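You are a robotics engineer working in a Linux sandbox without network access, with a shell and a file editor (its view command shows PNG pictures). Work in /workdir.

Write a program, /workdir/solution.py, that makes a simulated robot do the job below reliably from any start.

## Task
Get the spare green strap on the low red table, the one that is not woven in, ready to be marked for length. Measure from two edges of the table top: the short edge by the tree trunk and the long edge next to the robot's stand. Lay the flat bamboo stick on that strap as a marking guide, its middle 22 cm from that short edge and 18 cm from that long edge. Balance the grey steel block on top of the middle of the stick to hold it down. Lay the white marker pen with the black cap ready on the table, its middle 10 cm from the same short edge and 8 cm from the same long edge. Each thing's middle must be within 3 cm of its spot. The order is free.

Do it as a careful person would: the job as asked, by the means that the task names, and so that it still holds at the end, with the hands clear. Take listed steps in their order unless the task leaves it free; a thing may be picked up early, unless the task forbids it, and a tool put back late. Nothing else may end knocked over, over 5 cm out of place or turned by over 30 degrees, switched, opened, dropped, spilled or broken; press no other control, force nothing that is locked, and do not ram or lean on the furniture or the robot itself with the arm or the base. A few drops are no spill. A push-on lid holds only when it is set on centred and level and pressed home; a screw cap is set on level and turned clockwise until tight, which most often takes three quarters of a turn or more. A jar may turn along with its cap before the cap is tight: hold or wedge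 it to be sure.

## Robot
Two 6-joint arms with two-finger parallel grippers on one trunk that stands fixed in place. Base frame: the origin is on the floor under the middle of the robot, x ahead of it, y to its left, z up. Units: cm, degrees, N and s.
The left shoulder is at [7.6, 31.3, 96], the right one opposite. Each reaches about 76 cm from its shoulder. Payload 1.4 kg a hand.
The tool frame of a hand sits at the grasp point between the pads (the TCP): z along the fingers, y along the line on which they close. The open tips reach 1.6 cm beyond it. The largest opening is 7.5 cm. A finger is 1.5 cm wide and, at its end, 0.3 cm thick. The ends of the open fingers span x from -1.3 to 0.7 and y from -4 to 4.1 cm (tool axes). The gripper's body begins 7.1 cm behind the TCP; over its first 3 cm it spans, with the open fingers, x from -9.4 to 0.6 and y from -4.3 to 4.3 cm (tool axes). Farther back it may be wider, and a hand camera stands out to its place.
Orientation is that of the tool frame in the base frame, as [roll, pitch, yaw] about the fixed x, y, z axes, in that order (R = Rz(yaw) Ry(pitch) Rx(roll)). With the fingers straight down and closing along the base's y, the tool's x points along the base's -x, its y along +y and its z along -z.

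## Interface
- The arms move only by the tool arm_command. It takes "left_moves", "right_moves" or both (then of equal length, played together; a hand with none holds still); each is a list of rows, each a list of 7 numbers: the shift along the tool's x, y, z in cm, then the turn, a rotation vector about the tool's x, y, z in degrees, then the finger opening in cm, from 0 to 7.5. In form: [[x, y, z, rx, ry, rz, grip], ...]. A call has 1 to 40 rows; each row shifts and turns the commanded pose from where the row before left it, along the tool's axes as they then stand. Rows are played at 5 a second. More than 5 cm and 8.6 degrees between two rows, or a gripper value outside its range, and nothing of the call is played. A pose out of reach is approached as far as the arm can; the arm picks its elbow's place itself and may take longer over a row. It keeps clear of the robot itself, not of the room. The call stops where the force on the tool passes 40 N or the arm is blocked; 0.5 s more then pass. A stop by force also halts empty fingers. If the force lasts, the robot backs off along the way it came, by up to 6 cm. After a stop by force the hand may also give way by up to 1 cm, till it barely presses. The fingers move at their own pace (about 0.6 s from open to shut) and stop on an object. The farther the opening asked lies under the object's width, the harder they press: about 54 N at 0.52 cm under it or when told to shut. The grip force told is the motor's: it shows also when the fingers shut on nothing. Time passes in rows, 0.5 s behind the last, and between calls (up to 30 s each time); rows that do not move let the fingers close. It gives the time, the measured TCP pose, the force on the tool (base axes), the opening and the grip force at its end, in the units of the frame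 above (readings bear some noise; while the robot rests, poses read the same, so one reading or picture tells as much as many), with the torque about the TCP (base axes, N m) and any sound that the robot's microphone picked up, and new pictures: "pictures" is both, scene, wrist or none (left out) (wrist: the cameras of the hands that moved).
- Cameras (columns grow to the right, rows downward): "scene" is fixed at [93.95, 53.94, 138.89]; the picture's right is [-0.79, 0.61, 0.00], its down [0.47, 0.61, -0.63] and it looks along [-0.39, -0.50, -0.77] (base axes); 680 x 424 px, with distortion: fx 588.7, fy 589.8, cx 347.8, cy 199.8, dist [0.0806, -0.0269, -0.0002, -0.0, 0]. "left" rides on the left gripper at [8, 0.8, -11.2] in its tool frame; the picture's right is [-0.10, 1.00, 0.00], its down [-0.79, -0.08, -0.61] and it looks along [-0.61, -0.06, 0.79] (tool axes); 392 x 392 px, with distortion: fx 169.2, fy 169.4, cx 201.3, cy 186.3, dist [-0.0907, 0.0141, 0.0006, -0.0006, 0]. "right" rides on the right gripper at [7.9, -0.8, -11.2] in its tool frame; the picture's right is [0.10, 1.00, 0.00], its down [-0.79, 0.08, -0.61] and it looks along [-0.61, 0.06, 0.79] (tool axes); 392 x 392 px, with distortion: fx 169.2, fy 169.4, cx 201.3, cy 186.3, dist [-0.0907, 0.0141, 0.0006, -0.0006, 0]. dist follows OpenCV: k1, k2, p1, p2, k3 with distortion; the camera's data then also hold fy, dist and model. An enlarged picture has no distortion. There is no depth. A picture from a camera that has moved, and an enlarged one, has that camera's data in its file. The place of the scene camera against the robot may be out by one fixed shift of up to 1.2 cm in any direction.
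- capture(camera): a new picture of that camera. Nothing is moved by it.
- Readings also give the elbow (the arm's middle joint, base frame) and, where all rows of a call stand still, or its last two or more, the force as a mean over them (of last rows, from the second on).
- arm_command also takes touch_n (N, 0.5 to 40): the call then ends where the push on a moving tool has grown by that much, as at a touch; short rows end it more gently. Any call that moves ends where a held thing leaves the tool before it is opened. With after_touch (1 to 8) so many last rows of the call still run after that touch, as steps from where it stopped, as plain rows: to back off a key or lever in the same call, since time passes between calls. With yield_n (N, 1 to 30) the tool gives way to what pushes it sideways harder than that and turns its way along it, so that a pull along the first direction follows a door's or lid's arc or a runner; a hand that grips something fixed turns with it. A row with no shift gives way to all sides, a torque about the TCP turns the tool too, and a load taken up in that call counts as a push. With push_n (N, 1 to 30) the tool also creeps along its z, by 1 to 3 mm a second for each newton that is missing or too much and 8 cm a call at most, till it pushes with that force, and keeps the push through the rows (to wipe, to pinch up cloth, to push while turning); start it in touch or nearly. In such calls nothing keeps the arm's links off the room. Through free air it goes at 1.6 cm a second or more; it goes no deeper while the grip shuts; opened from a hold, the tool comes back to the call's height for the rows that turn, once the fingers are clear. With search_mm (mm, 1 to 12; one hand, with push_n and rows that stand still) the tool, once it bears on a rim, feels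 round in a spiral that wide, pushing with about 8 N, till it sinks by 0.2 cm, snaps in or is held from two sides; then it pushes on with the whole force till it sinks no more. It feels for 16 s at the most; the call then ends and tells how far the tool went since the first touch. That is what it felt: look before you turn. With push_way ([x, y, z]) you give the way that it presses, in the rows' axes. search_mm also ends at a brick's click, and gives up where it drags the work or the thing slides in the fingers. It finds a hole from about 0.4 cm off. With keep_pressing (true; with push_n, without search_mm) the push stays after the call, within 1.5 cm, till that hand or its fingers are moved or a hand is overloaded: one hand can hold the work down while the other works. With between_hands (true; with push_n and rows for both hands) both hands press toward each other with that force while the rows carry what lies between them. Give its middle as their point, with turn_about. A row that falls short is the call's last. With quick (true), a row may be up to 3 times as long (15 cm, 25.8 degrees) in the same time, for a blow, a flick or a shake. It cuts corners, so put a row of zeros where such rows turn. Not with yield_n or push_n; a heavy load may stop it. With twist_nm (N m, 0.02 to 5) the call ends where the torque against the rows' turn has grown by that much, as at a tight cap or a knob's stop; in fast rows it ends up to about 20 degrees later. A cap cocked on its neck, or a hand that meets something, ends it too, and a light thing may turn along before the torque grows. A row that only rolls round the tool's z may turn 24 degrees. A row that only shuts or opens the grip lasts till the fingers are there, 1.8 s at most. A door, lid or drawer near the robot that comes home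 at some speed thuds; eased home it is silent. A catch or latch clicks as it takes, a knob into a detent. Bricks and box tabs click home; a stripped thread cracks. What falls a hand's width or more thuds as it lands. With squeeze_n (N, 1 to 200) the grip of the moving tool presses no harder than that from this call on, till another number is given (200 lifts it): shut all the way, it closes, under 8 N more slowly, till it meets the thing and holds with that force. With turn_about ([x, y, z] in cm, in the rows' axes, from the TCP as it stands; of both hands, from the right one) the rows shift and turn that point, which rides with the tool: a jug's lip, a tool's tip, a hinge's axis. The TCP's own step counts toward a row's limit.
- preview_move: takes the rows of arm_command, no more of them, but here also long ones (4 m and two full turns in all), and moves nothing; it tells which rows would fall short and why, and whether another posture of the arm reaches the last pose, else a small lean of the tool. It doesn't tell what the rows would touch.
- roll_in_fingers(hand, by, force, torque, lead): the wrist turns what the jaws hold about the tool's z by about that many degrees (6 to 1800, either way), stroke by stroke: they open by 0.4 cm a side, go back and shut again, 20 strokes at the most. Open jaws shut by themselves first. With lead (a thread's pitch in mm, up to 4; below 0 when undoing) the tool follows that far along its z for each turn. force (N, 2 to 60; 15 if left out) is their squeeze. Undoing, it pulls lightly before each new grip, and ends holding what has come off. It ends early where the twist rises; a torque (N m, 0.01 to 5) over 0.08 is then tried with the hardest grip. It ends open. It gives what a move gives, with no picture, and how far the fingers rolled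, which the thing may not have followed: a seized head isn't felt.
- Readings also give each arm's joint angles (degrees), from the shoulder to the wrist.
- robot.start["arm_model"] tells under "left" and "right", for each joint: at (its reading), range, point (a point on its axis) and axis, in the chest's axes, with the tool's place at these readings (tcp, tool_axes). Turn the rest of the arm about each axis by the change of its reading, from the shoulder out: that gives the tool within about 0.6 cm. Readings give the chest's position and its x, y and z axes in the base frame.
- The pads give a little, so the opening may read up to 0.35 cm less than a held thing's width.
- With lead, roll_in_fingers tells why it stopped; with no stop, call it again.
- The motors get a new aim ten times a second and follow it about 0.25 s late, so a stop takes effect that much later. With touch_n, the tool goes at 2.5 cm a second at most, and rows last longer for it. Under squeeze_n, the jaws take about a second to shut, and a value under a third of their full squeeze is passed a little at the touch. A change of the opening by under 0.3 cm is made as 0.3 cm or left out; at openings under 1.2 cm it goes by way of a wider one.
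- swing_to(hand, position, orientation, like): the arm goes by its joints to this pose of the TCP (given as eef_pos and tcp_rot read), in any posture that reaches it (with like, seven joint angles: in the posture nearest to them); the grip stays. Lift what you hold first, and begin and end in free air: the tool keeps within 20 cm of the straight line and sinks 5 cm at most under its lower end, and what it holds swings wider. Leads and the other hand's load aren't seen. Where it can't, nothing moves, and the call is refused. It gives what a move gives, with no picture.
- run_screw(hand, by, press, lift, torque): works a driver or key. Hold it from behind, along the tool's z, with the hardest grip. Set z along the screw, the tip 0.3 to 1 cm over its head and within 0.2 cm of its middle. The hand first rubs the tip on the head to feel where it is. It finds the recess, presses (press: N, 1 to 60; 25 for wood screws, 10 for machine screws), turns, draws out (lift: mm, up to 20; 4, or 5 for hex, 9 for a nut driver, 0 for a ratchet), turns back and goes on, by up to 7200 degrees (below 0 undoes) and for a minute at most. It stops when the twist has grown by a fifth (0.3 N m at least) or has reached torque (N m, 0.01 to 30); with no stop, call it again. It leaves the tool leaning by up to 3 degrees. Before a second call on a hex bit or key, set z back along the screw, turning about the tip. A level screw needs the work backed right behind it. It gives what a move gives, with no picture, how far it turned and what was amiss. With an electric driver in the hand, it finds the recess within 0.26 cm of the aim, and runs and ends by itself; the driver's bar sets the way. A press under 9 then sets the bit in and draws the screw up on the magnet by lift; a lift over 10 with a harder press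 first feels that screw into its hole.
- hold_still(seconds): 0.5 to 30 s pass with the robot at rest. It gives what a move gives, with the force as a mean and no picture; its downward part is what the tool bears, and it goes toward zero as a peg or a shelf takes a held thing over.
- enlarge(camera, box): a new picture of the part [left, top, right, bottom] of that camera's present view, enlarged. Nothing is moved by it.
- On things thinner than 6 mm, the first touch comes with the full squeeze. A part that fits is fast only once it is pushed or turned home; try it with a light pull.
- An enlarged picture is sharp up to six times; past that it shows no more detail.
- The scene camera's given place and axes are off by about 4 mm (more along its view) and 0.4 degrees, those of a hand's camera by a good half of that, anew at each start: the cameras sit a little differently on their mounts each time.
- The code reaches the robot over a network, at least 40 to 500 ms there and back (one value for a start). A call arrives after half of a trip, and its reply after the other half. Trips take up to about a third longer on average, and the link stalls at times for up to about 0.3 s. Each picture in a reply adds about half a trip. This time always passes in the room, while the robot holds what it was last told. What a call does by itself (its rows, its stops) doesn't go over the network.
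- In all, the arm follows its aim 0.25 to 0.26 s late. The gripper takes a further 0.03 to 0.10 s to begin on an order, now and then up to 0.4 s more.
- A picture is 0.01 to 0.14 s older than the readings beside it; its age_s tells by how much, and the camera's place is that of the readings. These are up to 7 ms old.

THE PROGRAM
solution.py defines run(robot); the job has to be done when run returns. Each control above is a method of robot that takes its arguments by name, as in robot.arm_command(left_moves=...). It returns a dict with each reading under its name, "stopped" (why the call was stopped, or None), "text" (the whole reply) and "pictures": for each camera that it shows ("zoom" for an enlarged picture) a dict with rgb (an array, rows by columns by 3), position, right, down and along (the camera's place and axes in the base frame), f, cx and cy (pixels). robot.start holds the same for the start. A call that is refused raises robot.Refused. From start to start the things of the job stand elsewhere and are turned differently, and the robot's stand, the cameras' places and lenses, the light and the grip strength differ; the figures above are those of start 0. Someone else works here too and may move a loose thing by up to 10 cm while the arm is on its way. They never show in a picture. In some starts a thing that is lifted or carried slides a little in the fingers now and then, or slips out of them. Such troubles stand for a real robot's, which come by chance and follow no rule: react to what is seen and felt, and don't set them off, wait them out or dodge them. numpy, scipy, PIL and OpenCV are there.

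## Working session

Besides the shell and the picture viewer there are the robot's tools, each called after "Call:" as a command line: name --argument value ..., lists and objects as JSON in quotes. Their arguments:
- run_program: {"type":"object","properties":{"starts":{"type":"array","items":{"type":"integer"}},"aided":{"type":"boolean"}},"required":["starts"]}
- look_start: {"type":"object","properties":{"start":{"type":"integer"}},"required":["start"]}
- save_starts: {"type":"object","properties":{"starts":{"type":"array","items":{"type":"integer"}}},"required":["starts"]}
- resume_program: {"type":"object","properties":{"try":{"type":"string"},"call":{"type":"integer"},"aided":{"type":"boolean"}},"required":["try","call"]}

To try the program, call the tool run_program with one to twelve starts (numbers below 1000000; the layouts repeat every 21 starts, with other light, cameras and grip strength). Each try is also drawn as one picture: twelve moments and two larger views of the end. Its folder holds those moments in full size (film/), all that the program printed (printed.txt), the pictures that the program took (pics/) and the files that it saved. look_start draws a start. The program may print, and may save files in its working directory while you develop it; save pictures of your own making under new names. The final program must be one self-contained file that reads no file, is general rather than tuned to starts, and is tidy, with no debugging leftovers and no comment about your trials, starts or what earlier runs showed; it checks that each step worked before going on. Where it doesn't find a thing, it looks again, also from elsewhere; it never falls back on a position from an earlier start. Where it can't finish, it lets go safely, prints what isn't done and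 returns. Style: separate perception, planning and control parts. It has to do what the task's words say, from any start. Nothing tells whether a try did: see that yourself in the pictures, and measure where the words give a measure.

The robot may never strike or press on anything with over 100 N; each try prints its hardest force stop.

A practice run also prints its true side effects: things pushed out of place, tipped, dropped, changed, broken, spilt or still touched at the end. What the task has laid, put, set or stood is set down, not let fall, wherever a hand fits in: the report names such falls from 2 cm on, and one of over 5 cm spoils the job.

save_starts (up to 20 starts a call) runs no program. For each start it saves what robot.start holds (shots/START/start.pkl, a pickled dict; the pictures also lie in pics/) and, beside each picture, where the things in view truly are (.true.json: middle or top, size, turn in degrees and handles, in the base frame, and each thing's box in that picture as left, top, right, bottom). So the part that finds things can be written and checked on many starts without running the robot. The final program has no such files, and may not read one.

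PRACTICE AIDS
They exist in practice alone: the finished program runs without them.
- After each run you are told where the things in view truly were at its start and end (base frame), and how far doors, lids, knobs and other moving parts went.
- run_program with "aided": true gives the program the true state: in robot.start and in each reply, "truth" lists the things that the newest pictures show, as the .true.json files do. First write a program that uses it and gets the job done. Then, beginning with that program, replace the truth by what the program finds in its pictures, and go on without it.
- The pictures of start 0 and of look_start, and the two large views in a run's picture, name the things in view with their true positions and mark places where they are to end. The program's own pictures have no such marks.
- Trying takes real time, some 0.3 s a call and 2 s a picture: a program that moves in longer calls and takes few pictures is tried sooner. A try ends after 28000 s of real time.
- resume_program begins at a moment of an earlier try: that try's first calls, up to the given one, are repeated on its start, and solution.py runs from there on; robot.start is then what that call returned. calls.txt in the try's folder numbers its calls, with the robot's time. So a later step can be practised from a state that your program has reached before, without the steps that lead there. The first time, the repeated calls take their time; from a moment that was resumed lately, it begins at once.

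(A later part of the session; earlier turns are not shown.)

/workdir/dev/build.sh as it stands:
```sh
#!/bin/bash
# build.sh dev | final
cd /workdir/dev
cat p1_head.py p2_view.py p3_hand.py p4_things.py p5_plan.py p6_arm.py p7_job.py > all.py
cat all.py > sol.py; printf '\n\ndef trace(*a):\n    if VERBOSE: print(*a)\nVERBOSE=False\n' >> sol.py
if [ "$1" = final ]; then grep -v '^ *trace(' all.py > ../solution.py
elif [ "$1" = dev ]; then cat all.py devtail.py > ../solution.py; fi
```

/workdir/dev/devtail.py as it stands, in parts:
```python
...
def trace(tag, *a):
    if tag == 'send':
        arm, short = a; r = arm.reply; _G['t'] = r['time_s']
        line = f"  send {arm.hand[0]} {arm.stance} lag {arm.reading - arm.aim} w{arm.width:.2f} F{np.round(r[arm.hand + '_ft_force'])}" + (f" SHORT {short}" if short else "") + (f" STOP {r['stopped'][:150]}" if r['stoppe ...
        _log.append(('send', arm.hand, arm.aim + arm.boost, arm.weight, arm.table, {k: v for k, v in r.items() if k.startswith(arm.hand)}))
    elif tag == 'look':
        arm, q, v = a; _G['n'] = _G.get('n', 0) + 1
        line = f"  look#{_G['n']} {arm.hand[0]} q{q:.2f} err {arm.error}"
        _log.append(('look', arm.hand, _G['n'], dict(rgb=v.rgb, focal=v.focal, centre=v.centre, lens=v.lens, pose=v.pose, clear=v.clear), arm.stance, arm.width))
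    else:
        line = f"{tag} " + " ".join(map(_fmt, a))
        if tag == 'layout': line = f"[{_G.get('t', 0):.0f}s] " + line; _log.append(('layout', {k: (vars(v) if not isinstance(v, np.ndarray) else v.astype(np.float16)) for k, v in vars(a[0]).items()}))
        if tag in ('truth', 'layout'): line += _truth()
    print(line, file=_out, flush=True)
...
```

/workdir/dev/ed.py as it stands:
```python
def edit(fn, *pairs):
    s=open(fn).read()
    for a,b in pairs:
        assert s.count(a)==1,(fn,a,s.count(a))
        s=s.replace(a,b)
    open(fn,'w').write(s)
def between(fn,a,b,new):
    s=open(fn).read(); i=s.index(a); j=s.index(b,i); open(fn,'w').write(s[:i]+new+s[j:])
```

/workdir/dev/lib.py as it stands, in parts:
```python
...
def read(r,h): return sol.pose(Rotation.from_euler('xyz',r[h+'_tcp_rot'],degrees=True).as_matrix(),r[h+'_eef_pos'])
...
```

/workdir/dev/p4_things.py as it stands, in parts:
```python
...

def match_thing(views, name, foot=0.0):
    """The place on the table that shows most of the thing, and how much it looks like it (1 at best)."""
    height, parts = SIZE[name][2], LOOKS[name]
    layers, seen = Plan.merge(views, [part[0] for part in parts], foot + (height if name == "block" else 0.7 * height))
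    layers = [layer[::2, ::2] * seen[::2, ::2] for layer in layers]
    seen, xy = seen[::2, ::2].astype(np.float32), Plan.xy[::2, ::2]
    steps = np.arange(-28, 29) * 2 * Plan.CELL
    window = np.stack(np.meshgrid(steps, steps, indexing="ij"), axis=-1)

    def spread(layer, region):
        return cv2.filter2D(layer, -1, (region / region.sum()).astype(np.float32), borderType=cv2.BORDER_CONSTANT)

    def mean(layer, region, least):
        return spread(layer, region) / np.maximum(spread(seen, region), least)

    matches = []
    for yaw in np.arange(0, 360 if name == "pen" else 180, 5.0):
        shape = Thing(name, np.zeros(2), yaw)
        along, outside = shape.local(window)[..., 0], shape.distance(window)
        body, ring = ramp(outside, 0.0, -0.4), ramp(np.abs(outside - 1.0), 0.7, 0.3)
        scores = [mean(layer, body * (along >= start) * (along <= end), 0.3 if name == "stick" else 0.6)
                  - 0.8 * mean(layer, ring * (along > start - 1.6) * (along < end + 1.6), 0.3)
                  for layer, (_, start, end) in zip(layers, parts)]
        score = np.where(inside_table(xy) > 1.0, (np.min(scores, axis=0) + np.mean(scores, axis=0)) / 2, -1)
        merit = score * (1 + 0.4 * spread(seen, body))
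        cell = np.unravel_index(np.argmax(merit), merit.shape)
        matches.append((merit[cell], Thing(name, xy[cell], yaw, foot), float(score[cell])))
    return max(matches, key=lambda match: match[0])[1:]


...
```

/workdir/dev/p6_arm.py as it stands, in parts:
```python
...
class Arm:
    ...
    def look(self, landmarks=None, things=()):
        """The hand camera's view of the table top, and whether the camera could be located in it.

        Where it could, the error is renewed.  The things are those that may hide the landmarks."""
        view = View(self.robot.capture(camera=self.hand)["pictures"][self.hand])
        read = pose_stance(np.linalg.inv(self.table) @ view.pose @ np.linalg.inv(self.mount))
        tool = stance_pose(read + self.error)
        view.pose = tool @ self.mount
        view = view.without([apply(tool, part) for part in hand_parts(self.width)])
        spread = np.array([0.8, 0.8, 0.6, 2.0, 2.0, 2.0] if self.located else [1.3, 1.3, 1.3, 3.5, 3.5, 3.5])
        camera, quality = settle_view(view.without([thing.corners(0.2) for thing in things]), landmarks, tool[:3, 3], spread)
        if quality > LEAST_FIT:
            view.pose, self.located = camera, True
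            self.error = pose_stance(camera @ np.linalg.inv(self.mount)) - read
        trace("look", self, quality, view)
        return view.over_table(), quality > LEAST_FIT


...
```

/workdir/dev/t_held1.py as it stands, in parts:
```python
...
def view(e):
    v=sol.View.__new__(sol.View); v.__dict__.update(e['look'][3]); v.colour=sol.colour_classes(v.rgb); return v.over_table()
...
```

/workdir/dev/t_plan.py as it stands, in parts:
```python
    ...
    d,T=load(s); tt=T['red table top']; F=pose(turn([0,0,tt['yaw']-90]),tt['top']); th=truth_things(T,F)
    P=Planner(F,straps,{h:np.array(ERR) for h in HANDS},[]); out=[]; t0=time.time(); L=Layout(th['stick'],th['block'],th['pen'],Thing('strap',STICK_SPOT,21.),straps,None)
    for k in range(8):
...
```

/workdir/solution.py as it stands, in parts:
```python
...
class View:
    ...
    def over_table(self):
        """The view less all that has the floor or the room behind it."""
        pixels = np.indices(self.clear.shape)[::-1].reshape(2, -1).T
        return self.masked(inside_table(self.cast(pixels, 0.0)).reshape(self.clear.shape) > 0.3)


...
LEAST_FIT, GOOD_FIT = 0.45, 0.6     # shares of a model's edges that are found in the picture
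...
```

View /workdir/dev/w.png

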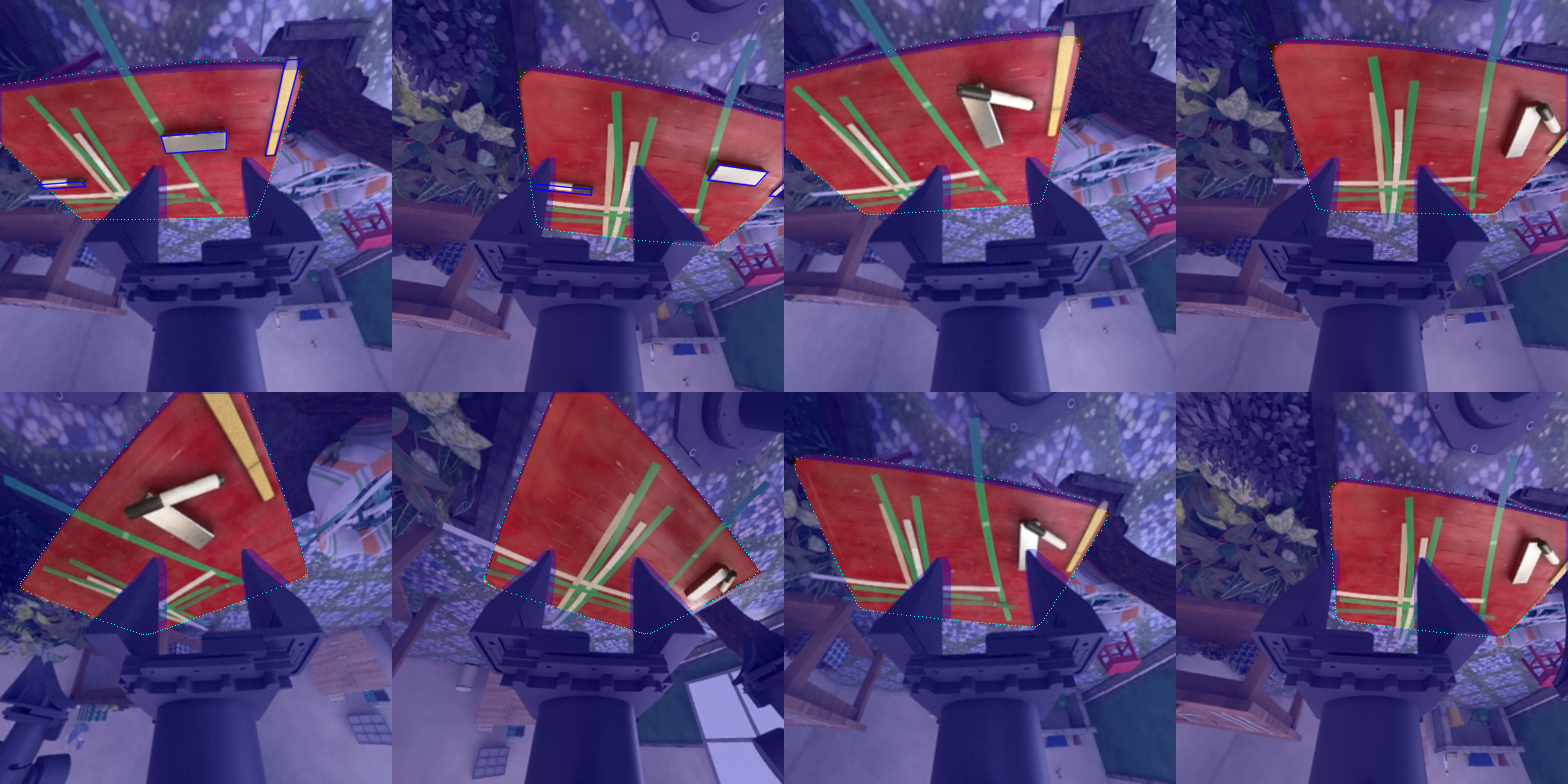

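```bash
cd /workdir/dev && python3 - <<'E'
from ed import *
edit('p6_arm.py',
('''        if quality > LEAST_FIT:
            view.pose, self.located = camera, True
''','''        located = quality > (LEAST_FIT if landmarks else GOOD_FIT)
        if located:
            view.pose, self.located = camera, True
'''),
('return view.over_table(), quality > LEAST_FIT','return view.over_table(), located'))
edit('devtail.py',('for k, v in vars(a[0]).items()}','for k, v in vars(a[0]).items() if k != "worst_fit"}'))
edit('t_plan.py',("straps,None)","straps,None,1.0)"))
edit('p4_things.py',('def match_thing(views, name, foot=0.0):','def match_thing(views, name, foot=0.0):'))
E
./build.sh final; python3 -m pyflakes ../solution.py 2>&1 | head; python3 t_plan.py 0 0 0.5 2>&1 | tail -25 | cut -c1-200
```

```text
python3.13: No module named pyflakes
0 Lb o0 t20 l0 h-88>-90 @-16,20 s4.3,12.4,5.5 c3.0 | Ls o-4 t30 l0 h2>21 @-4,10 s2.2,2.3,3.8 c4.0 | Rb o0 t30 l0 h90>21 @-4,10 s3.7,4.0,5.0 c3.0 | Rp o-2 t30 l0 h-88>60 @-14,22 s15.6,4.2,5.5 c3.0 3
1 Lb o0 t30 l8 h-88>-90 @-16,18 s4.4,11.1,5.7 c3.0 | Ls o-6 t40 l0 h2>-30 @-6,0 s3.3,4.2,5.2 c4.0 | Rs o0 t25 l0 h-30>21 @-4,10 s7.7,4.4,6.0 c4.0 | Rb o0 t25 l0 h90>21 @-4,10 s6.9,4.9,5.8 c3.0 | Rp o0
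2 Ls o-2 t30 l0 h2>15 @-8,14 s6.6,4.1,4.8 c4.0 | Rs o0 t25 l0 h15>21 @-4,10 s4.7,4.4,6.0 c4.0 | Rb o0 t25 l-8 h92>21 @-4,10 s3.8,4.9,5.1 c3.0 | Rp o0 t25 l0 h92>60 @-14,22 s11.7,4.5,5.8 c3.0 2
3 Rb o0 t20 l0 h92>0 @-8,-2 s7.3,7.3,8.6 c3.0 | Rs o-2 t30 l0 h2>21 @-4,10 s2.2,5.2,3.8 c4.0 | Rb o0 t25 l0 h0>21 @-4,10 s9.0,2.7,3.6 c3.0 | Rp o0 t25 l0 h92>60 @-14,22 s13.7,4.0,5.3 c3.0 1
4 Ls o-3 t30 l0 h2>-90 @-12,16 s9.5,3.7,5.3 c4.0 | Rs o-2 t30 l0 h90>21 @-4,10 s2.7,3.3,4.3 c4.0 | Rb o0 t30 l0 h92>21 @-4,10 s7.7,2.5,3.4 c3.0 | Rp o-2 t30 l0 h-88>60 @-14,22 s10.2,4.0,5.4 c3.0 2
5 Lb o0 t20 l0 h-88>-90 @-16,18 s4.4,11.7,5.6 c3.0 | Ls o-6 t30 l0 h2>21 @-4,10 s1.8,2.8,3.4 c4.0 | Rb o0 t30 l0 h90>21 @-4,10 s5.0,4.0,5.0 c3.0 | Rp o-2 t30 l0 h-88>60 @-14,22 s2.8,4.2,4.0 c3.0 3
6 Ls o-4 t30 l0 h2>-90 @-10,20 s4.3,6.3,6.0 c4.0 | Rs o0 t25 l0 h90>21 @-4,10 s3.8,6.4,5.4 c4.0 | Rb o0 t20 l0 h92>21 @-4,10 s9.7,5.2,6.1 c3.0 | Rp o0 t20 l0 h-88>60 @-14,22 s18.1,5.9,7.2 c3.0 2
7 Rb o0 t15 l0 h92>0 @-10,-2 s11.6,12.6,13.0 c3.0 | Ls o-2 t25 l0 h2>21 @-4,10 s11.6,3.6,5.1 c4.0 | Rb o0 t20 l0 h0>21 @-4,10 s14.1,4.4,5.3 c3.0 | Rp o0 t25 l0 h-88>60 @-14,22 s11.0,4.1,5.4 c3.0 1
8 Ls o-4 t30 l0 h2>21 @-4,10 s1.6,5.4,3.2 c4.0 | Lb o0 t25 l0 h-88>21 @-4,10 s15.7,2.7,3.6 c3.0 | Rp o-3 t35 l-7 h92>60 @-14,22 s2.6,3.5,3.9 c3.0 2
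9 Rb o0 t20 l0 h92>0 @-10,-2 s7.3,14.1,8.6 c3.0 | Ls o-2 t25 l0 h2>21 @-4,10 s16.7,3.6,5.1 c4.0 | Rb o0 t20 l0 h0>21 @-4,10 s14.1,4.4,5.3 c3.0 | Rp o0 t25 l0 h-88>60 @-14,22 s19.4,4.1,5.4 c3.0 1
10 Rb o0 t20 l0 h92>0 @-10,-2 s8.5,13.4,9.8 c3.0 | Ls o-4 t40 l0 h2>15 @-8,16 s3.7,4.5,5.5 c4.0 | Rs o0 t20 l0 h15>21 @-4,10 s4.6,4.7,6.2 c4.0 | Rb o0 t20 l0 h0>21 @-4,10 s13.4,5.2,6.1 c3.0 | Rp o0 t2
11 Rb o0 t25 l0 h92>0 @-8,-2 s4.8,10.2,6.1 c3.0 | Ls o-4 t30 l0 h2>21 @-4,10 s3.0,2.3,3.8 c4.0 | Rb o0 t30 l0 h0>21 @-4,10 s11.6,4.0,5.0 c3.0 | Rp o-2 t30 l0 h-88>60 @-14,22 s13.5,4.2,5.5 c3.0 3
12 Ls o-2 t30 l0 h2>15 @-8,14 s8.5,4.1,5.7 c4.0 | Rs o0 t25 l0 h15>21 @-4,10 s4.7,4.4,6.0 c4.0 | Rb o0 t25 l0 h92>21 @-4,10 s4.4,4.9,5.6 c3.0 | Rp o0 t25 l0 h-88>60 @-14,22 s13.0,4.5,5.8 c3.0 2
13 Rb o0 t25 l0 h92>0 @-10,-2 s4.6,13.6,5.9 c3.0 | Ls o0 t20 l0 h2>-105 @-14,18 s13.4,6.6,8.3 c4.0 | Rs o0 t25 l0 h75>21 @-4,10 s6.1,4.4,6.0 c4.0 | Rb o0 t25 l0 h0>21 @-4,10 s13.6,4.9,5.8 c3.0 | Rp o0
14 Lb o0 t30 l8 h-88>-105 @-16,18 s2.9,6.7,4.1 c3.0 | Ls o-6 t35 l0 h2>-15 @-8,0 s1.7,3.2,3.4 c4.0 | Rs o-3 t30 l0 h-15>21 @-4,10 s7.2,2.4,4.0 c4.0 | Rb o-2 t30 l0 h75>21 @-4,10 s3.9,1.5,2.5 c3.0 | Rp
15 Ls o-3 t40 l0 h2>-90 @-8,18 s2.1,4.4,3.9 c4.0 | Rs o-2 t25 l0 h90>21 @-4,10 s3.9,7.8,5.5 c4.0 | Rb o0 t20 l0 h92>21 @-4,10 s8.1,5.2,6.1 c3.0 | Rp o0 t20 l0 h-88>60 @-14,22 s11.0,5.9,7.2 c3.0 2
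16 Rb o0 t20 l0 h92>0 @-10,-2 s10.9,16.1,12.3 c3.0 | Ls o-3 t30 l0 h2>21 @-4,10 s7.4,1.3,2.7 c4.0 | Rb o0 t20 l0 h0>21 @-4,10 s16.1,7.1,8.0 c3.0 | Rp o0 t20 l0 h-88>60 @-14,22 s21.0,5.9,7.2 c3.0 3
17 Lb o0 t20 l0 h-88>-90 @-16,18 s11.5,15.5,12.9 c3.0 | Ls o-4 t30 l0 h2>21 @-4,10 s1.5,5.3,3.1 c4.0 | Rb o0 t20 l0 h90>21 @-4,10 s5.5,4.4,5.3 c3.0 | Rp o0 t25 l0 h92>60 @-14,22 s20.7,4.1,5.4 c3.0 3
18 Ls o-6 t35 l0 h2>15 @-8,14 s1.7,6.7,3.4 c4.0 | Rs o0 t25 l0 h15>21 @-4,10 s4.7,4.4,6.0 c4.0 | Rb o0 t30 l-8 h92>21 @-4,10 s1.6,6.5,2.8 c3.0 | Rp o0 t25 l0 h92>60 @-14,22 s15.6,4.5,5.8 c3.0 2
19 Ls o-4 t30 l0 h2>30 @-2,22 s4.7,3.7,5.3 c4.0 | Rs o-2 t25 l0 h30>21 @-4,10 s4.0,11.8,5.6 c4.0 | Rb o0 t20 l0 h92>21 @-4,10 s11.3,9.3,10.4 c3.0 | Rp o0 t20 l0 h-88>60 @-14,22 s10.7,9.2,10.6 c3.0 2
20 Rb o0 t20 l0 h92>0 @-10,-2 s4.4,7.9,5.6 c3.0 | Ls o-4 t40 l0 h2>15 @-8,14 s4.5,3.9,5.6 c4.0 | Rs o-2 t30 l0 h15>21 @-4,10 s3.8,3.3,4.9 c4.0 | Rb o0 t30 l0 h0>21 @-4,10 s11.0,2.5,3.4 c3.0 | Rp o-2 t
```

Call:
run_program --starts '[118,139,135,142,123,124]'

```text
start 118: the program ran to its end; ended at 378 s after 212 calls; force stops 0; side effects: none; picture: runs/027_start118/film.png
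truly, at the start (base frame, cm): bamboo packing stick middle [42.0, 14.4, 52.3], turned 180.0 degrees; red table top top [55.0, -15.0, 52.0], turned 88.0 degrees; steel weight middle [45.7, -1.3, 53.3], turned 90.0 degrees; marker pen middle [55.6, -38.2, 52.9], turned 90.0 degrees; second long strap on the red table middle [58.7, -25.8, 52.1], its own corners [[34.4, -30.6, 52.1], [83.4, -24.1, 52.3], [78.7, -22.9, 52.1], [50.7, -25.5, 52.1]], 100% lying open; fourth long strap on the red table middle [61.1, -21.6, 52.1], its own corners [[37.5, -23.4, 52.1], [84.8, -21.4, 51.9], [84.8, -19.9, 51.9], [37.4, -21.9, 52.1]], 100% lying open; far cross strap on the red table middle [61.8, -28.8, 52.2], its own corners [[63.4, -41.5, 52.0], [62.4, -18.7, 52.2], [59.2, -2.0, 52.2], [60.7, -55.6, 52.7]], 100% lying open; first long strap on the red table middle [62.6, -27.0, 52.1], its own corners [[39.7, -30.3, 52.0], [85.7, -25.3, 51.5], [85.6, -23.8, 51.5], [39.5, -28.8, 52.0]], 100% lying open; third long strap on the red table middle [64.2, -23.4, 52.6], its own corners [[42.4, -25.6, 52.7], [86.2, -23.8, 52.8], [76.5, -22.0, 52.8], [49.3, -23.3, 52.7]], 100% lying open; low table middle [55.0, -15.0, 26.0], turned 88.0 degrees; middle cross strap on the red table middle [64.8, -25.7, 52.1], its own corners [[65.9, -45.3, 52.1], [64.8, -6.1, 52.3], [63.4, -6.1, 52.3], [64.4, -45.3, 52.1]], 100% lying open; spare strap on the red table middle [49.5, -5.3, 52.1], its own corners [[36.2, -10.7, 52.0], [60.9, -2.4, 52.1], [73.4, 4.6, 52.3], [24.5, -11.7, 52.4]], 100% lying open; near cross strap on the red table middle [68.0, -22.9, 52.3], its own corners [[70.5, -41.7, 52.1], [67.1, -3.3, 52.2], [64.2, 3.2, 54.1], [69.1, -49.5, 52.9]], 100% lying open
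truly, at the end (base frame, cm): bamboo packing stick middle [51.3, -5.0, 52.4], turned 18.0 degrees; red table top top [55.0, -15.0, 52.0], turned 88.0 degrees; steel weight middle [51.5, -4.8, 54.0], turned 19.0 degrees; marker pen middle [41.8, 7.6, 52.8], turned 58.0 degrees; spare strap on the red table middle [49.7, -5.2, 52.1], its own corners [[36.4, -10.7, 52.0], [61.1, -2.4, 52.0], [73.6, 4.6, 52.3], [24.6, -11.6, 52.4]], 100% lying open; second long strap on the red table middle [58.7, -25.8, 52.1], its own corners [[34.4, -30.6, 52.1], [83.4, -24.1, 52.3], [78.7, -22.9, 52.1], [50.7, -25.5, 52.1]], 100% lying open; far cross strap on the red table middle [61.9, -28.8, 52.2], its own corners [[63.4, -41.5, 52.0], [62.4, -18.7, 52.2], [59.4, -2.0, 52.1], [60.7, -55.6, 52.7]], 100% lying open; fourth long strap on the red table middle [61.1, -21.6, 52.1], its own corners [[37.5, -23.4, 52.1], [84.8, -21.4, 51.9], [84.8, -19.9, 51.9], [37.5, -22.0, 52.1]], 100% lying open; first long strap on the red table middle [62.6, -27.0, 52.1], its own corners [[39.7, -30.3, 52.0], [85.7, -25.3, 51.5], [85.6, -23.8, 51.5], [39.6, -28.8, 52.0]], 100% lying open; third long strap on the red table middle [64.2, -23.4, 52.6], its own corners [[42.4, -25.6, 52.6], [86.2, -23.8, 52.8], [76.5, -22.0, 52.8], [49.3, -23.3, 52.6]], 100% lying open; middle cross strap on the red table middle [64.8, -25.7, 52.1], its own corners [[65.9, -45.3, 52.1], [64.9, -6.1, 52.3], [63.4, -6.1, 52.3], [64.4, -45.3, 52.1]], 100% lying open; low table middle [55.0, -15.0, 26.0], turned 88.0 degrees; near cross strap on the red table middle [68.0, -22.9, 52.3], its own corners [[70.5, -41.7, 52.1], [67.1, -3.3, 52.2], [64.3, 3.2, 54.1], [69.1, -49.5, 52.9]], 100% lying open
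Done: the stick lies on the spare strap, the block is balanced on it and the pen lies ready.

start 139: the program ran to its end; ended at 383 s after 212 calls; force stops 0; side effects: none; picture: runs/027_start139/film.png
truly, at the start (base frame, cm): bamboo packing stick middle [42.0, 14.4, 52.3], turned 180.0 degrees; red table top top [55.0, -15.0, 52.0], turned 88.0 degrees; steel weight middle [45.7, -1.3, 53.3], turned 90.0 degrees; marker pen middle [55.6, -38.2, 52.9], turned 90.0 degrees; second long strap on the red table middle [58.7, -25.8, 52.1], its own corners [[34.4, -30.6, 52.1], [83.4, -24.1, 52.3], [78.7, -22.9, 52.1], [50.7, -25.5, 52.1]], 100% lying open; spare strap on the red table middle [49.5, -5.3, 52.1], its own corners [[36.2, -10.7, 52.0], [60.9, -2.4, 52.1], [73.4, 4.6, 52.3], [24.5, -11.7, 52.4]], 100% lying open; fourth long strap on the red table middle [61.1, -21.6, 52.1], its own corners [[37.5, -23.4, 52.1], [84.8, -21.4, 51.9], [84.8, -19.9, 51.9], [37.4, -21.9, 52.1]], 100% lying open; low table middle [55.0, -15.0, 26.0], turned 88.0 degrees; far cross strap on the red table middle [61.8, -28.8, 52.2], its own corners [[63.4, -41.5, 52.0], [62.4, -18.7, 52.2], [59.2, -2.0, 52.2], [60.7, -55.6, 52.7]], 100% lying open; first long strap on the red table middle [62.6, -27.0, 52.1], its own corners [[39.7, -30.3, 52.0], [85.7, -25.3, 51.5], [85.6, -23.8, 51.5], [39.5, -28.8, 52.0]], 100% lying open; third long strap on the red table middle [64.2, -23.4, 52.6], its own corners [[42.4, -25.6, 52.7], [86.2, -23.8, 52.8], [76.5, -22.0, 52.8], [49.3, -23.3, 52.7]], 100% lying open; middle cross strap on the red table middle [64.8, -25.7, 52.1], its own corners [[65.9, -45.3, 52.1], [64.8, -6.1, 52.3], [63.4, -6.1, 52.3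], [64.4, -45.3, 52.1]], 100% lying open; near cross strap on the red table middle [68.0, -22.9, 52.3], its own corners [[70.5, -41.7, 52.1], [67.1, -3.3, 52.2], [64.2, 3.2, 54.1], [69.1, -49.5, 52.9]], 100% lying open
truly, at the end (base frame, cm): bamboo packing stick middle [50.8, -5.3, 52.4], turned 18.0 degrees; red table top top [55.0, -15.0, 52.0], turned 88.0 degrees; steel weight middle [51.1, -5.2, 54.0], turned 18.0 degrees; marker pen middle [41.7, 6.8, 52.9], turned 59.0 degrees; spare strap on the red table middle [49.4, -5.3, 52.1], its own corners [[36.1, -10.8, 52.0], [60.8, -2.4, 52.0], [73.3, 4.6, 52.3], [24.4, -11.8, 52.4]], 100% lying open; second long strap on the red table middle [58.7, -25.8, 52.1], its own corners [[34.4, -30.6, 52.1], [83.4, -24.1, 52.3], [78.7, -22.9, 52.1], [50.7, -25.5, 52.1]], 100% lying open; far cross strap on the red table middle [61.8, -28.8, 52.2], its own corners [[63.4, -41.5, 52.0], [62.4, -18.7, 52.2], [59.1, -2.0, 52.1], [60.7, -55.6, 52.7]], 100% lying open; fourth long strap on the red table middle [61.1, -21.6, 52.1], its own corners [[37.5, -23.4, 52.1], [84.8, -21.4, 51.9], [84.8, -19.9, 51.9], [37.4, -21.9, 52.1]], 100% lying open; first long strap on the red table middle [62.6, -27.0, 52.1], its own corners [[39.7, -30.3, 52.0], [85.7, -25.3, 51.5], [85.6, -23.8, 51.5], [39.5, -28.8, 52.0]], 100% lying open; third long strap on the red table middle [64.2, -23.4, 52.6], its own corners [[42.4, -25.6, 52.7], [86.2, -23.8, 52.8], [76.5, -22.0, 52.8], [49.3, -23.3, 52.6]], 100% lying open; middle cross strap on the red table middle [64.8, -25.7, 52.1], its own corners [[65.9, -45.3, 52.1], [64.9, -6.0, 52.3], [63.4, -6.1, 52.3], [64.4, -45.3, 52.1]], 100% lying open; low table middle [55.0, -15.0, 26.0], turned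 88.0 degrees; near cross strap on the red table middle [68.0, -22.9, 52.3], its own corners [[70.5, -41.7, 52.1], [67.1, -3.3, 52.2], [64.3, 3.2, 54.1], [69.1, -49.5, 52.9]], 100% lying open
Done: the stick lies on the spare strap, the block is balanced on it and the pen lies ready.

start 135: the program ran to its end; ended at 245 s after 144 calls; force stops 0; side effects: none; picture: runs/027_start135/film.png
truly, at the start (base frame, cm): bamboo packing stick middle [41.5, 15.2, 52.3], turned 180.0 degrees; red table top top [50.0, -10.0, 52.0], turned 88.0 degrees; steel weight middle [36.7, 3.8, 53.3], turned 90.0 degrees; marker pen middle [34.5, -32.6, 52.9], turned 90.0 degrees; spare strap on the red table middle [44.5, -0.3, 52.1], its own corners [[31.2, -5.7, 52.0], [55.9, 2.6, 52.1], [68.4, 9.6, 52.3], [19.5, -6.7, 52.4]], 100% lying open; second long strap on the red table middle [53.7, -20.8, 52.1], its own corners [[29.4, -25.6, 52.1], [78.4, -19.1, 52.3], [73.7, -17.9, 52.1], [45.7, -20.5, 52.1]], 100% lying open; fourth long strap on the red table middle [56.1, -16.6, 52.1], its own corners [[32.5, -18.4, 52.1], [79.8, -16.4, 51.9], [79.8, -14.9, 51.9], [32.4, -16.9, 52.1]], 100% lying open; low table middle [50.0, -10.0, 26.0], turned 88.0 degrees; third long strap on the red table middle [59.2, -18.4, 52.6], its own corners [[37.4, -20.6, 52.7], [81.2, -18.8, 52.8], [71.5, -17.0, 52.8], [44.3, -18.3, 52.7]], 100% lying open; first long strap on the red table middle [57.6, -22.0, 52.1], its own corners [[34.7, -25.3, 52.0], [80.7, -20.3, 51.5], [80.6, -18.8, 51.5], [34.5, -23.8, 52.0]], 100% lying open; far cross strap on the red table middle [56.8, -23.8, 52.2], its own corners [[58.4, -36.5, 52.0], [57.4, -13.7, 52.2], [54.2, 3.0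, 52.2], [55.7, -50.6, 52.7]], 100% lying open; middle cross strap on the red table middle [59.8, -20.7, 52.1], its own corners [[60.9, -40.3, 52.1], [59.8, -1.1, 52.3], [58.4, -1.1, 52.3], [59.4, -40.3, 52.1]], 100% lying open; near cross strap on the red table middle [63.0, -17.9, 52.3], its own corners [[65.5, -36.7, 52.1], [62.1, 1.7, 52.2], [59.2, 8.2, 54.1], [64.1, -44.5, 52.9]], 100% lying open
truly, at the end (base frame, cm): bamboo packing stick middle [47.0, 0.1, 52.4], turned -161.0 degrees; red table top top [50.0, -10.0, 52.0], turned 88.0 degrees; steel weight middle [47.3, 0.4, 54.0], turned 20.0 degrees; marker pen middle [36.8, 12.4, 52.9], turned -122.0 degrees; spare strap on the red table middle [44.6, -0.2, 52.1], its own corners [[31.3, -5.6, 52.0], [56.0, 2.6, 52.0], [68.6, 9.6, 52.3], [19.6, -6.5, 52.4]], 100% lying open; second long strap on the red table middle [53.7, -20.8, 52.1], its own corners [[29.4, -25.6, 52.1], [78.4, -19.1, 52.3], [73.7, -17.9, 52.1], [45.7, -20.5, 52.1]], 100% lying open; far cross strap on the red table middle [56.8, -23.8, 52.2], its own corners [[58.4, -36.5, 52.0], [57.4, -13.7, 52.2], [54.3, 3.0, 52.1], [55.6, -50.6, 52.7]], 100% lying open; fourth long strap on the red table middle [56.1, -16.6, 52.1], its own corners [[32.5, -18.4, 52.1], [79.8, -16.4, 51.9], [79.8, -14.9, 51.9], [32.5, -16.9, 52.1]], 100% lying open; first long strap on the red table middle [57.6, -21.9, 52.1], its own corners [[34.7, -25.3, 52.0], [80.7, -20.3, 51.5], [80.6, -18.8, 51.5], [34.5, -23.8, 52.0]], 100% lying open; low table middle [50.0, -10.0, 26.0], turned 88.0 degrees; third long strap on the red table middle [59.2, -18.4, 52.6], its own corners [[37.4, -20.5, 52.7], [81.2, -18.8, 52.8], [71.5, -17.0, 52.8], [44.3, -18.3, 52.7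]], 100% lying open; middle cross strap on the red table middle [59.8, -20.7, 52.1], its own corners [[60.9, -40.3, 52.1], [59.9, -1.0, 52.3], [58.4, -1.1, 52.3], [59.4, -40.3, 52.1]], 100% lying open; near cross strap on the red table middle [63.0, -17.9, 52.3], its own corners [[65.5, -36.7, 52.1], [62.1, 1.7, 52.2], [59.3, 8.2, 54.1], [64.1, -44.5, 52.9]], 100% lying open
Done: the stick lies on the spare strap, the block is balanced on it and the pen lies ready.

start 142: the program ran to its end; ended at 248 s after 142 calls; force stops 0; side effects: none; picture: runs/027_start142/film.png
truly, at the start (base frame, cm): bamboo packing stick middle [55.8, 13.6, 52.3], turned 180.0 degrees; red table top top [50.0, -15.0, 52.0], turned 88.0 degrees; steel weight middle [36.8, -2.3, 53.3], turned 90.0 degrees; marker pen middle [32.2, -40.3, 52.9], turned 90.0 degrees; second long strap on the red table middle [53.7, -25.8, 52.1], its own corners [[29.4, -30.6, 52.1], [78.4, -24.1, 52.3], [73.7, -22.9, 52.1], [45.7, -25.5, 52.1]], 100% lying open; fourth long strap on the red table middle [56.1, -21.6, 52.1], its own corners [[32.5, -23.4, 52.1], [79.8, -21.4, 51.9], [79.8, -19.9, 51.9], [32.4, -21.9, 52.1]], 100% lying open; third long strap on the red table middle [59.2, -23.4, 52.6], its own corners [[37.4, -25.6, 52.7], [81.2, -23.8, 52.8], [71.5, -22.0, 52.8], [44.3, -23.3, 52.7]], 100% lying open; first long strap on the red table middle [57.6, -27.0, 52.1], its own corners [[34.7, -30.3, 52.0], [80.7, -25.3, 51.5], [80.6, -23.8, 51.5], [34.5, -28.8, 52.0]], 100% lying open; far cross strap on the red table middle [56.8, -28.8, 52.2], its own corners [[58.4, -41.5, 52.0], [57.4, -18.7, 52.2], [54.2, -2.0, 52.2], [55.7, -55.6, 52.7]], 100% lying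 open; low table middle [50.0, -15.0, 26.0], turned 88.0 degrees; middle cross strap on the red table middle [59.8, -25.7, 52.1], its own corners [[60.9, -45.3, 52.1], [59.8, -6.1, 52.3], [58.4, -6.1, 52.3], [59.4, -45.3, 52.1]], 100% lying open; spare strap on the red table middle [44.5, -5.3, 52.1], its own corners [[31.2, -10.7, 52.1], [55.9, -2.4, 52.1], [68.4, 4.6, 52.3], [19.5, -11.7, 52.4]], 100% lying open; near cross strap on the red table middle [63.0, -22.9, 52.3], its own corners [[65.5, -41.7, 52.1], [62.1, -3.3, 52.2], [59.2, 3.2, 54.1], [64.1, -49.5, 52.9]], 100% lying open
truly, at the end (base frame, cm): bamboo packing stick middle [46.8, -5.3, 52.4], turned -161.0 degrees; red table top top [50.0, -15.0, 52.0], turned 88.0 degrees; steel weight middle [46.9, -5.0, 54.0], turned 20.0 degrees; marker pen middle [36.7, 6.7, 52.9], turned -121.0 degrees; spare strap on the red table middle [44.7, -5.2, 52.1], its own corners [[31.4, -10.6, 52.0], [56.2, -2.5, 52.0], [68.7, 4.5, 52.3], [19.7, -11.4, 52.4]], 100% lying open; second long strap on the red table middle [53.7, -25.8, 52.1], its own corners [[29.4, -30.6, 52.1], [78.4, -24.1, 52.3], [73.7, -22.9, 52.1], [45.7, -25.5, 52.1]], 100% lying open; far cross strap on the red table middle [56.9, -28.8, 52.2], its own corners [[58.4, -41.5, 52.0], [57.4, -18.7, 52.2], [54.4, -2.0, 52.1], [55.7, -55.6, 52.7]], 100% lying open; fourth long strap on the red table middle [56.1, -21.6, 52.1], its own corners [[32.5, -23.4, 52.1], [79.8, -21.4, 51.9], [79.8, -19.9, 51.9], [32.5, -21.9, 52.1]], 100% lying open; first long strap on the red table middle [57.6, -27.0, 52.1], its own corners [[34.7, -30.3, 52.0], [80.7, -25.3, 51.5], [80.6, -23.8, 51.5], [34.5, -28.8, 52.0]], 100% lying open; low table middle [50.0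, -15.0, 26.0], turned 88.0 degrees; third long strap on the red table middle [59.2, -23.4, 52.6], its own corners [[37.4, -25.6, 52.7], [81.2, -23.8, 52.8], [71.5, -22.0, 52.8], [44.3, -23.3, 52.7]], 100% lying open; middle cross strap on the red table middle [59.8, -25.7, 52.1], its own corners [[60.9, -45.3, 52.1], [59.8, -6.1, 52.3], [58.4, -6.1, 52.3], [59.4, -45.3, 52.1]], 100% lying open; near cross strap on the red table middle [63.0, -22.9, 52.3], its own corners [[65.5, -41.7, 52.1], [62.1, -3.3, 52.2], [59.2, 3.2, 54.1], [64.1, -49.5, 52.9]], 100% lying open
Done: the stick lies on the spare strap, the block is balanced on it and the pen lies ready.

start 123: the program ran to its end; ended at 242 s after 138 calls; force stops 0; side effects: none; picture: runs/027_start123/film.png
truly, at the start (base frame, cm): bamboo packing stick middle [66.2, 10.9, 52.3], turned -180.0 degrees; red table top top [55.0, -15.0, 52.0], turned 88.0 degrees; steel weight middle [44.7, 11.6, 53.2], turned 90.0 degrees; marker pen middle [38.3, -31.1, 53.0], turned 90.0 degrees; spare strap on the red table middle [49.5, -5.3, 52.1], its own corners [[36.2, -10.7, 52.0], [60.9, -2.4, 52.0], [73.4, 4.6, 52.3], [24.5, -11.7, 52.4]], 100% lying open; second long strap on the red table middle [58.7, -25.8, 52.1], its own corners [[34.4, -30.6, 52.0], [83.4, -24.1, 52.3], [78.7, -22.9, 52.1], [50.7, -25.5, 52.1]], 100% lying open; low table middle [55.0, -15.0, 26.0], turned 88.0 degrees; fourth long strap on the red table middle [61.1, -21.6, 52.1], its own corners [[37.5, -23.4, 52.1], [84.8, -21.4, 51.9], [84.8, -19.9, 51.9], [37.4, -21.9, 52.1]], 100% lying open; far cross strap on the red table middle [61.8, -28.8, 52.2], its own corners [[63.4, -41.5, 52.0], [62.4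, -18.7, 52.2], [59.2, -2.0, 52.2], [60.7, -55.6, 52.7]], 100% lying open; first long strap on the red table middle [62.6, -27.0, 52.1], its own corners [[39.7, -30.3, 52.0], [85.7, -25.3, 51.5], [85.6, -23.8, 51.5], [39.5, -28.8, 52.0]], 100% lying open; third long strap on the red table middle [64.2, -23.4, 52.6], its own corners [[42.4, -25.6, 52.7], [86.2, -23.8, 52.8], [76.5, -22.0, 52.8], [49.3, -23.3, 52.7]], 100% lying open; middle cross strap on the red table middle [64.8, -25.7, 52.1], its own corners [[65.9, -45.3, 52.1], [64.8, -6.1, 52.3], [63.4, -6.1, 52.3], [64.4, -45.3, 52.1]], 100% lying open; near cross strap on the red table middle [68.0, -22.9, 52.3], its own corners [[70.5, -41.7, 52.1], [67.1, -3.3, 52.2], [64.2, 3.2, 54.1], [69.1, -49.5, 52.9]], 100% lying open
truly, at the end (base frame, cm): bamboo packing stick middle [51.2, -5.2, 52.4], turned -161.0 degrees; red table top top [55.0, -15.0, 52.0], turned 88.0 degrees; steel weight middle [51.5, -4.9, 54.0], turned 19.0 degrees; marker pen middle [42.1, 7.1, 52.9], turned 58.0 degrees; spare strap on the red table middle [49.6, -5.2, 52.1], its own corners [[36.3, -10.7, 52.0], [61.0, -2.4, 52.0], [73.6, 4.6, 52.3], [24.6, -11.6, 52.4]], 100% lying open; second long strap on the red table middle [58.7, -25.8, 52.1], its own corners [[34.4, -30.6, 52.1], [83.4, -24.1, 52.3], [78.7, -22.9, 52.1], [50.7, -25.5, 52.1]], 100% lying open; far cross strap on the red table middle [61.8, -28.8, 52.2], its own corners [[63.4, -41.5, 52.0], [62.4, -18.7, 52.2], [59.3, -2.0, 52.1], [60.7, -55.6, 52.7]], 100% lying open; fourth long strap on the red table middle [61.1, -21.6, 52.1], its own corners [[37.5, -23.4, 52.1], [84.8, -21.4, 51.9], [84.8, -19.9, 51.9], [37.5, -21.9, 52.1]], 100% lying open; first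 long strap on the red table middle [62.6, -27.0, 52.1], its own corners [[39.7, -30.3, 52.0], [85.7, -25.3, 51.5], [85.6, -23.8, 51.5], [39.5, -28.8, 52.0]], 100% lying open; low table middle [55.0, -15.0, 26.0], turned 88.0 degrees; third long strap on the red table middle [64.2, -23.4, 52.6], its own corners [[42.4, -25.6, 52.7], [86.2, -23.8, 52.8], [76.5, -22.0, 52.8], [49.3, -23.3, 52.7]], 100% lying open; middle cross strap on the red table middle [64.8, -25.7, 52.1], its own corners [[65.9, -45.3, 52.1], [64.8, -6.1, 52.3], [63.3, -6.1, 52.3], [64.4, -45.3, 52.1]], 100% lying open; near cross strap on the red table middle [68.0, -22.9, 52.3], its own corners [[70.5, -41.7, 52.1], [67.1, -3.3, 52.2], [64.2, 3.2, 54.1], [69.1, -49.5, 52.9]], 100% lying open
Done: the stick lies on the spare strap, the block is balanced on it and the pen lies ready.

start 124: the program ran to its end; ended at 235 s after 138 calls; force stops 0; side effects: none; picture: runs/027_start124/film.png
truly, at the start (base frame, cm): bamboo packing stick middle [58.1, 8.3, 52.3], turned -180.0 degrees; red table top top [50.0, -20.0, 52.0], turned 88.0 degrees; steel weight middle [33.7, 0.6, 53.2], turned 90.0 degrees; marker pen middle [44.5, -39.3, 52.9], turned 90.0 degrees; spare strap on the red table middle [44.5, -10.3, 52.1], its own corners [[31.2, -15.7, 52.0], [55.9, -7.4, 52.0], [68.4, -0.4, 52.3], [19.5, -16.7, 52.4]], 100% lying open; low table middle [50.0, -20.0, 26.0], turned 88.0 degrees; second long strap on the red table middle [53.7, -30.8, 52.1], its own corners [[29.4, -35.6, 52.1], [78.4, -29.1, 52.3], [73.7, -27.9, 52.1], [45.7, -30.5, 52.1]], 100% lying open; fourth long strap on the red table middle [56.1, -26.6, 52.1], its own corners [[32.5, -28.4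, 52.1], [79.8, -26.4, 51.9], [79.8, -24.9, 51.9], [32.4, -26.9, 52.1]], 100% lying open; third long strap on the red table middle [59.2, -28.4, 52.6], its own corners [[37.4, -30.6, 52.7], [81.2, -28.8, 52.8], [71.5, -27.0, 52.8], [44.3, -28.3, 52.7]], 100% lying open; first long strap on the red table middle [57.6, -32.0, 52.1], its own corners [[34.7, -35.3, 52.0], [80.7, -30.3, 51.5], [80.6, -28.8, 51.5], [34.5, -33.8, 52.0]], 100% lying open; far cross strap on the red table middle [56.8, -33.8, 52.2], its own corners [[58.4, -46.5, 52.0], [57.4, -23.7, 52.2], [54.2, -7.0, 52.2], [55.7, -60.6, 52.7]], 100% lying open; middle cross strap on the red table middle [59.8, -30.7, 52.1], its own corners [[60.9, -50.3, 52.1], [59.8, -11.1, 52.3], [58.4, -11.1, 52.3], [59.4, -50.3, 52.1]], 100% lying open; near cross strap on the red table middle [63.0, -27.9, 52.3], its own corners [[65.5, -46.7, 52.1], [62.1, -8.3, 52.2], [59.2, -1.8, 54.1], [64.1, -54.5, 52.9]], 100% lying open
truly, at the end (base frame, cm): bamboo packing stick middle [46.2, -10.4, 52.4], turned -162.0 degrees; red table top top [50.0, -20.0, 52.0], turned 88.0 degrees; steel weight middle [46.0, -10.3, 54.0], turned 18.0 degrees; marker pen middle [37.4, 2.2, 52.9], turned 58.0 degrees; spare strap on the red table middle [44.7, -10.2, 52.1], its own corners [[31.4, -15.6, 52.0], [56.1, -7.4, 52.0], [68.6, -0.4, 52.3], [19.6, -16.5, 52.4]], 100% lying open; second long strap on the red table middle [53.7, -30.8, 52.1], its own corners [[29.4, -35.6, 52.1], [78.4, -29.1, 52.3], [73.7, -27.9, 52.1], [45.7, -30.5, 52.1]], 100% lying open; far cross strap on the red table middle [56.9, -33.8, 52.2], its own corners [[58.4, -46.5, 52.0], [57.4, -23.7, 52.2], [54.5, -7.0, 52.1], [55.6, -60.6, 52.7]], 100%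 lying open; fourth long strap on the red table middle [56.1, -26.6, 52.1], its own corners [[32.5, -28.4, 52.1], [79.8, -26.4, 51.9], [79.8, -24.9, 51.9], [32.5, -26.9, 52.1]], 100% lying open; first long strap on the red table middle [57.6, -31.9, 52.1], its own corners [[34.7, -35.2, 52.0], [80.7, -30.3, 51.5], [80.6, -28.8, 51.5], [34.5, -33.8, 52.0]], 100% lying open; low table middle [50.0, -20.0, 26.0], turned 88.0 degrees; third long strap on the red table middle [59.2, -28.4, 52.6], its own corners [[37.4, -30.5, 52.7], [81.2, -28.8, 52.8], [71.5, -27.0, 52.8], [44.3, -28.3, 52.6]], 100% lying open; middle cross strap on the red table middle [59.8, -30.7, 52.1], its own corners [[60.9, -50.3, 52.1], [59.9, -11.0, 52.3], [58.4, -11.1, 52.3], [59.4, -50.3, 52.1]], 100% lying open; near cross strap on the red table middle [63.0, -27.9, 52.3], its own corners [[65.5, -46.7, 52.1], [62.1, -8.3, 52.2], [59.3, -1.8, 54.1], [64.1, -54.5, 52.9]], 100% lying open
Done: the stick lies on the spare strap, the block is balanced on it and the pen lies ready.
```

```bash
cd /workdir && python3 - <<'E'
import ast,re,collections
s=open('solution.py').read(); t=ast.parse(s)
names=set()
for n in ast.walk(t):
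    if isinstance(n,(ast.FunctionDef,ast.ClassDef)): names.add(n.name)
    elif isinstance(n,ast.Name) and isinstance(n.ctx,ast.Store): names.add(n.id)
    elif isinstance(n,ast.alias): names.add(n.asname or n.name)
    elif isinstance(n,ast.arg): names.add(n.arg)
c=collections.Counter(re.findall(r'\w+',s))
print([n for n in names if c[n]<2])
# unused locals
for f in ast.walk(t):
    if isinstance(f,ast.FunctionDef):
        st={n.id for n in ast.walk(f) if isinstance(n,ast.Name) and isinstance(n.ctx,ast.Store)}|{a.arg for a in f.args.args}
        ld={n.id for n in ast.walk(f) if isinstance(n,ast.Name) and isinstance(n.ctx,ast.Load)}
        u=st-ld-{'_','self','cls'}
        if u: print(f.name,u)
print(len(s.splitlines()),max(map(len,s.splitlines())), [i+1 for i,l in enumerate(s.splitlines()) if len(l)>125])
print(re.findall(r'trace|truth\b|open\(|pickle|start \d',s))
E
sed -n '/^def find_thing/,/^# ---.*planning/p' solution.py | sed -n '1,12p;78,130p'; md5sum solution.py
```

```text
['__add__', '__getitem__']
1337 134 [150, 429, 568, 683, 798]
['truth']
def find_thing(views, name):
    """The thing, wherever it lies on the table, with the quality of its fit; (None, 0) if it is not seen."""
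    rough, score = match_thing(views, name)
    return measure_thing(views, rough) if score > LEAST_MATCH[name] else (None, 0.0)


def measure_thing(views, rough, spread=ROUGHLY_KNOWN):
    """The fit of a roughly known thing in the view that shows it best, with its quality."""
    def merit(view, quality):
        shown = view.shows(view.project(at_height(rough.rim(), rough.top))).mean()
        return quality * (shown + 0.3) / np.sum((view.eye[:2] - rough.xy) ** 2 + view.eye[2] ** 2 / 2)


    def others(self, name=None):
        return [thing for thing in (self.stick, self.block, self.pen) if thing.name != name]


def lies_on(thing, below):
    along, across = np.abs(below.local(thing.xy))
    return along < SIZE[below.name][0] / 2 and across < SIZE[below.name][1] / 2 + 0.5


def find_stick(views, block, last_seen):
    """As find_thing, for the stick, which the block may hide: where it was last seen, or in line with the block."""
    if last_seen and lies_on(block, last_seen):
        stick, quality = measure_thing(views, last_seen, WELL_KNOWN)
        if quality > GOOD_FIT:
            return stick, quality
    in_the_open = find_thing(views, "stick")
    stick, quality = measure_thing(views, Thing("stick", block.xy, block.yaw))
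    return (stick, quality) if in_the_open[1] < SURE_FIT < quality else in_the_open


def read_layout(views, earlier):
    """The layout that the views show, or else the name of what they do not show."""
    block, block_fit = find_thing(views, "block")
    if block is None:
        return "block"
    bare = [view.without([block.corners(0.2), replace(block, foot=0.8).corners(0.2)]) for view in views]
    stick, stick_fit = find_stick(bare, block, earlier and earlier.stick)
    pen, pen_fit = find_thing(bare, "pen")
    if stick is None or pen is None:
        return "pen" if stick else "stick"
    bare = [view.without([stick.corners(0.2), pen.corners(0.2)]) for view in bare]
    strap = find_strap(bare)
    if strap is None:
        return "spare strap"
    stick = replace(stick, foot=strap.top if lies_on(stick, strap) else 0.0)
    if lies_on(block, stick):
        block = measure_thing(views, replace(block, foot=stick.top))[0]
    (red,), seen = Plan.merge(bare, ["red"], strap.top)
    usable = ndimage.binary_erosion(seen, iterations=4) & (inside_table(Plan.xy) > 1.5)
    return Layout(stick, block, pen, strap, (1 - red) * usable, strap_edges(red, usable),
                  min(stick_fit, block_fit, pen_fit))

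# ------------------------------------------------------------------ planning
1c8dd8c9592e6954858f817a24fe327f  solution.py
```

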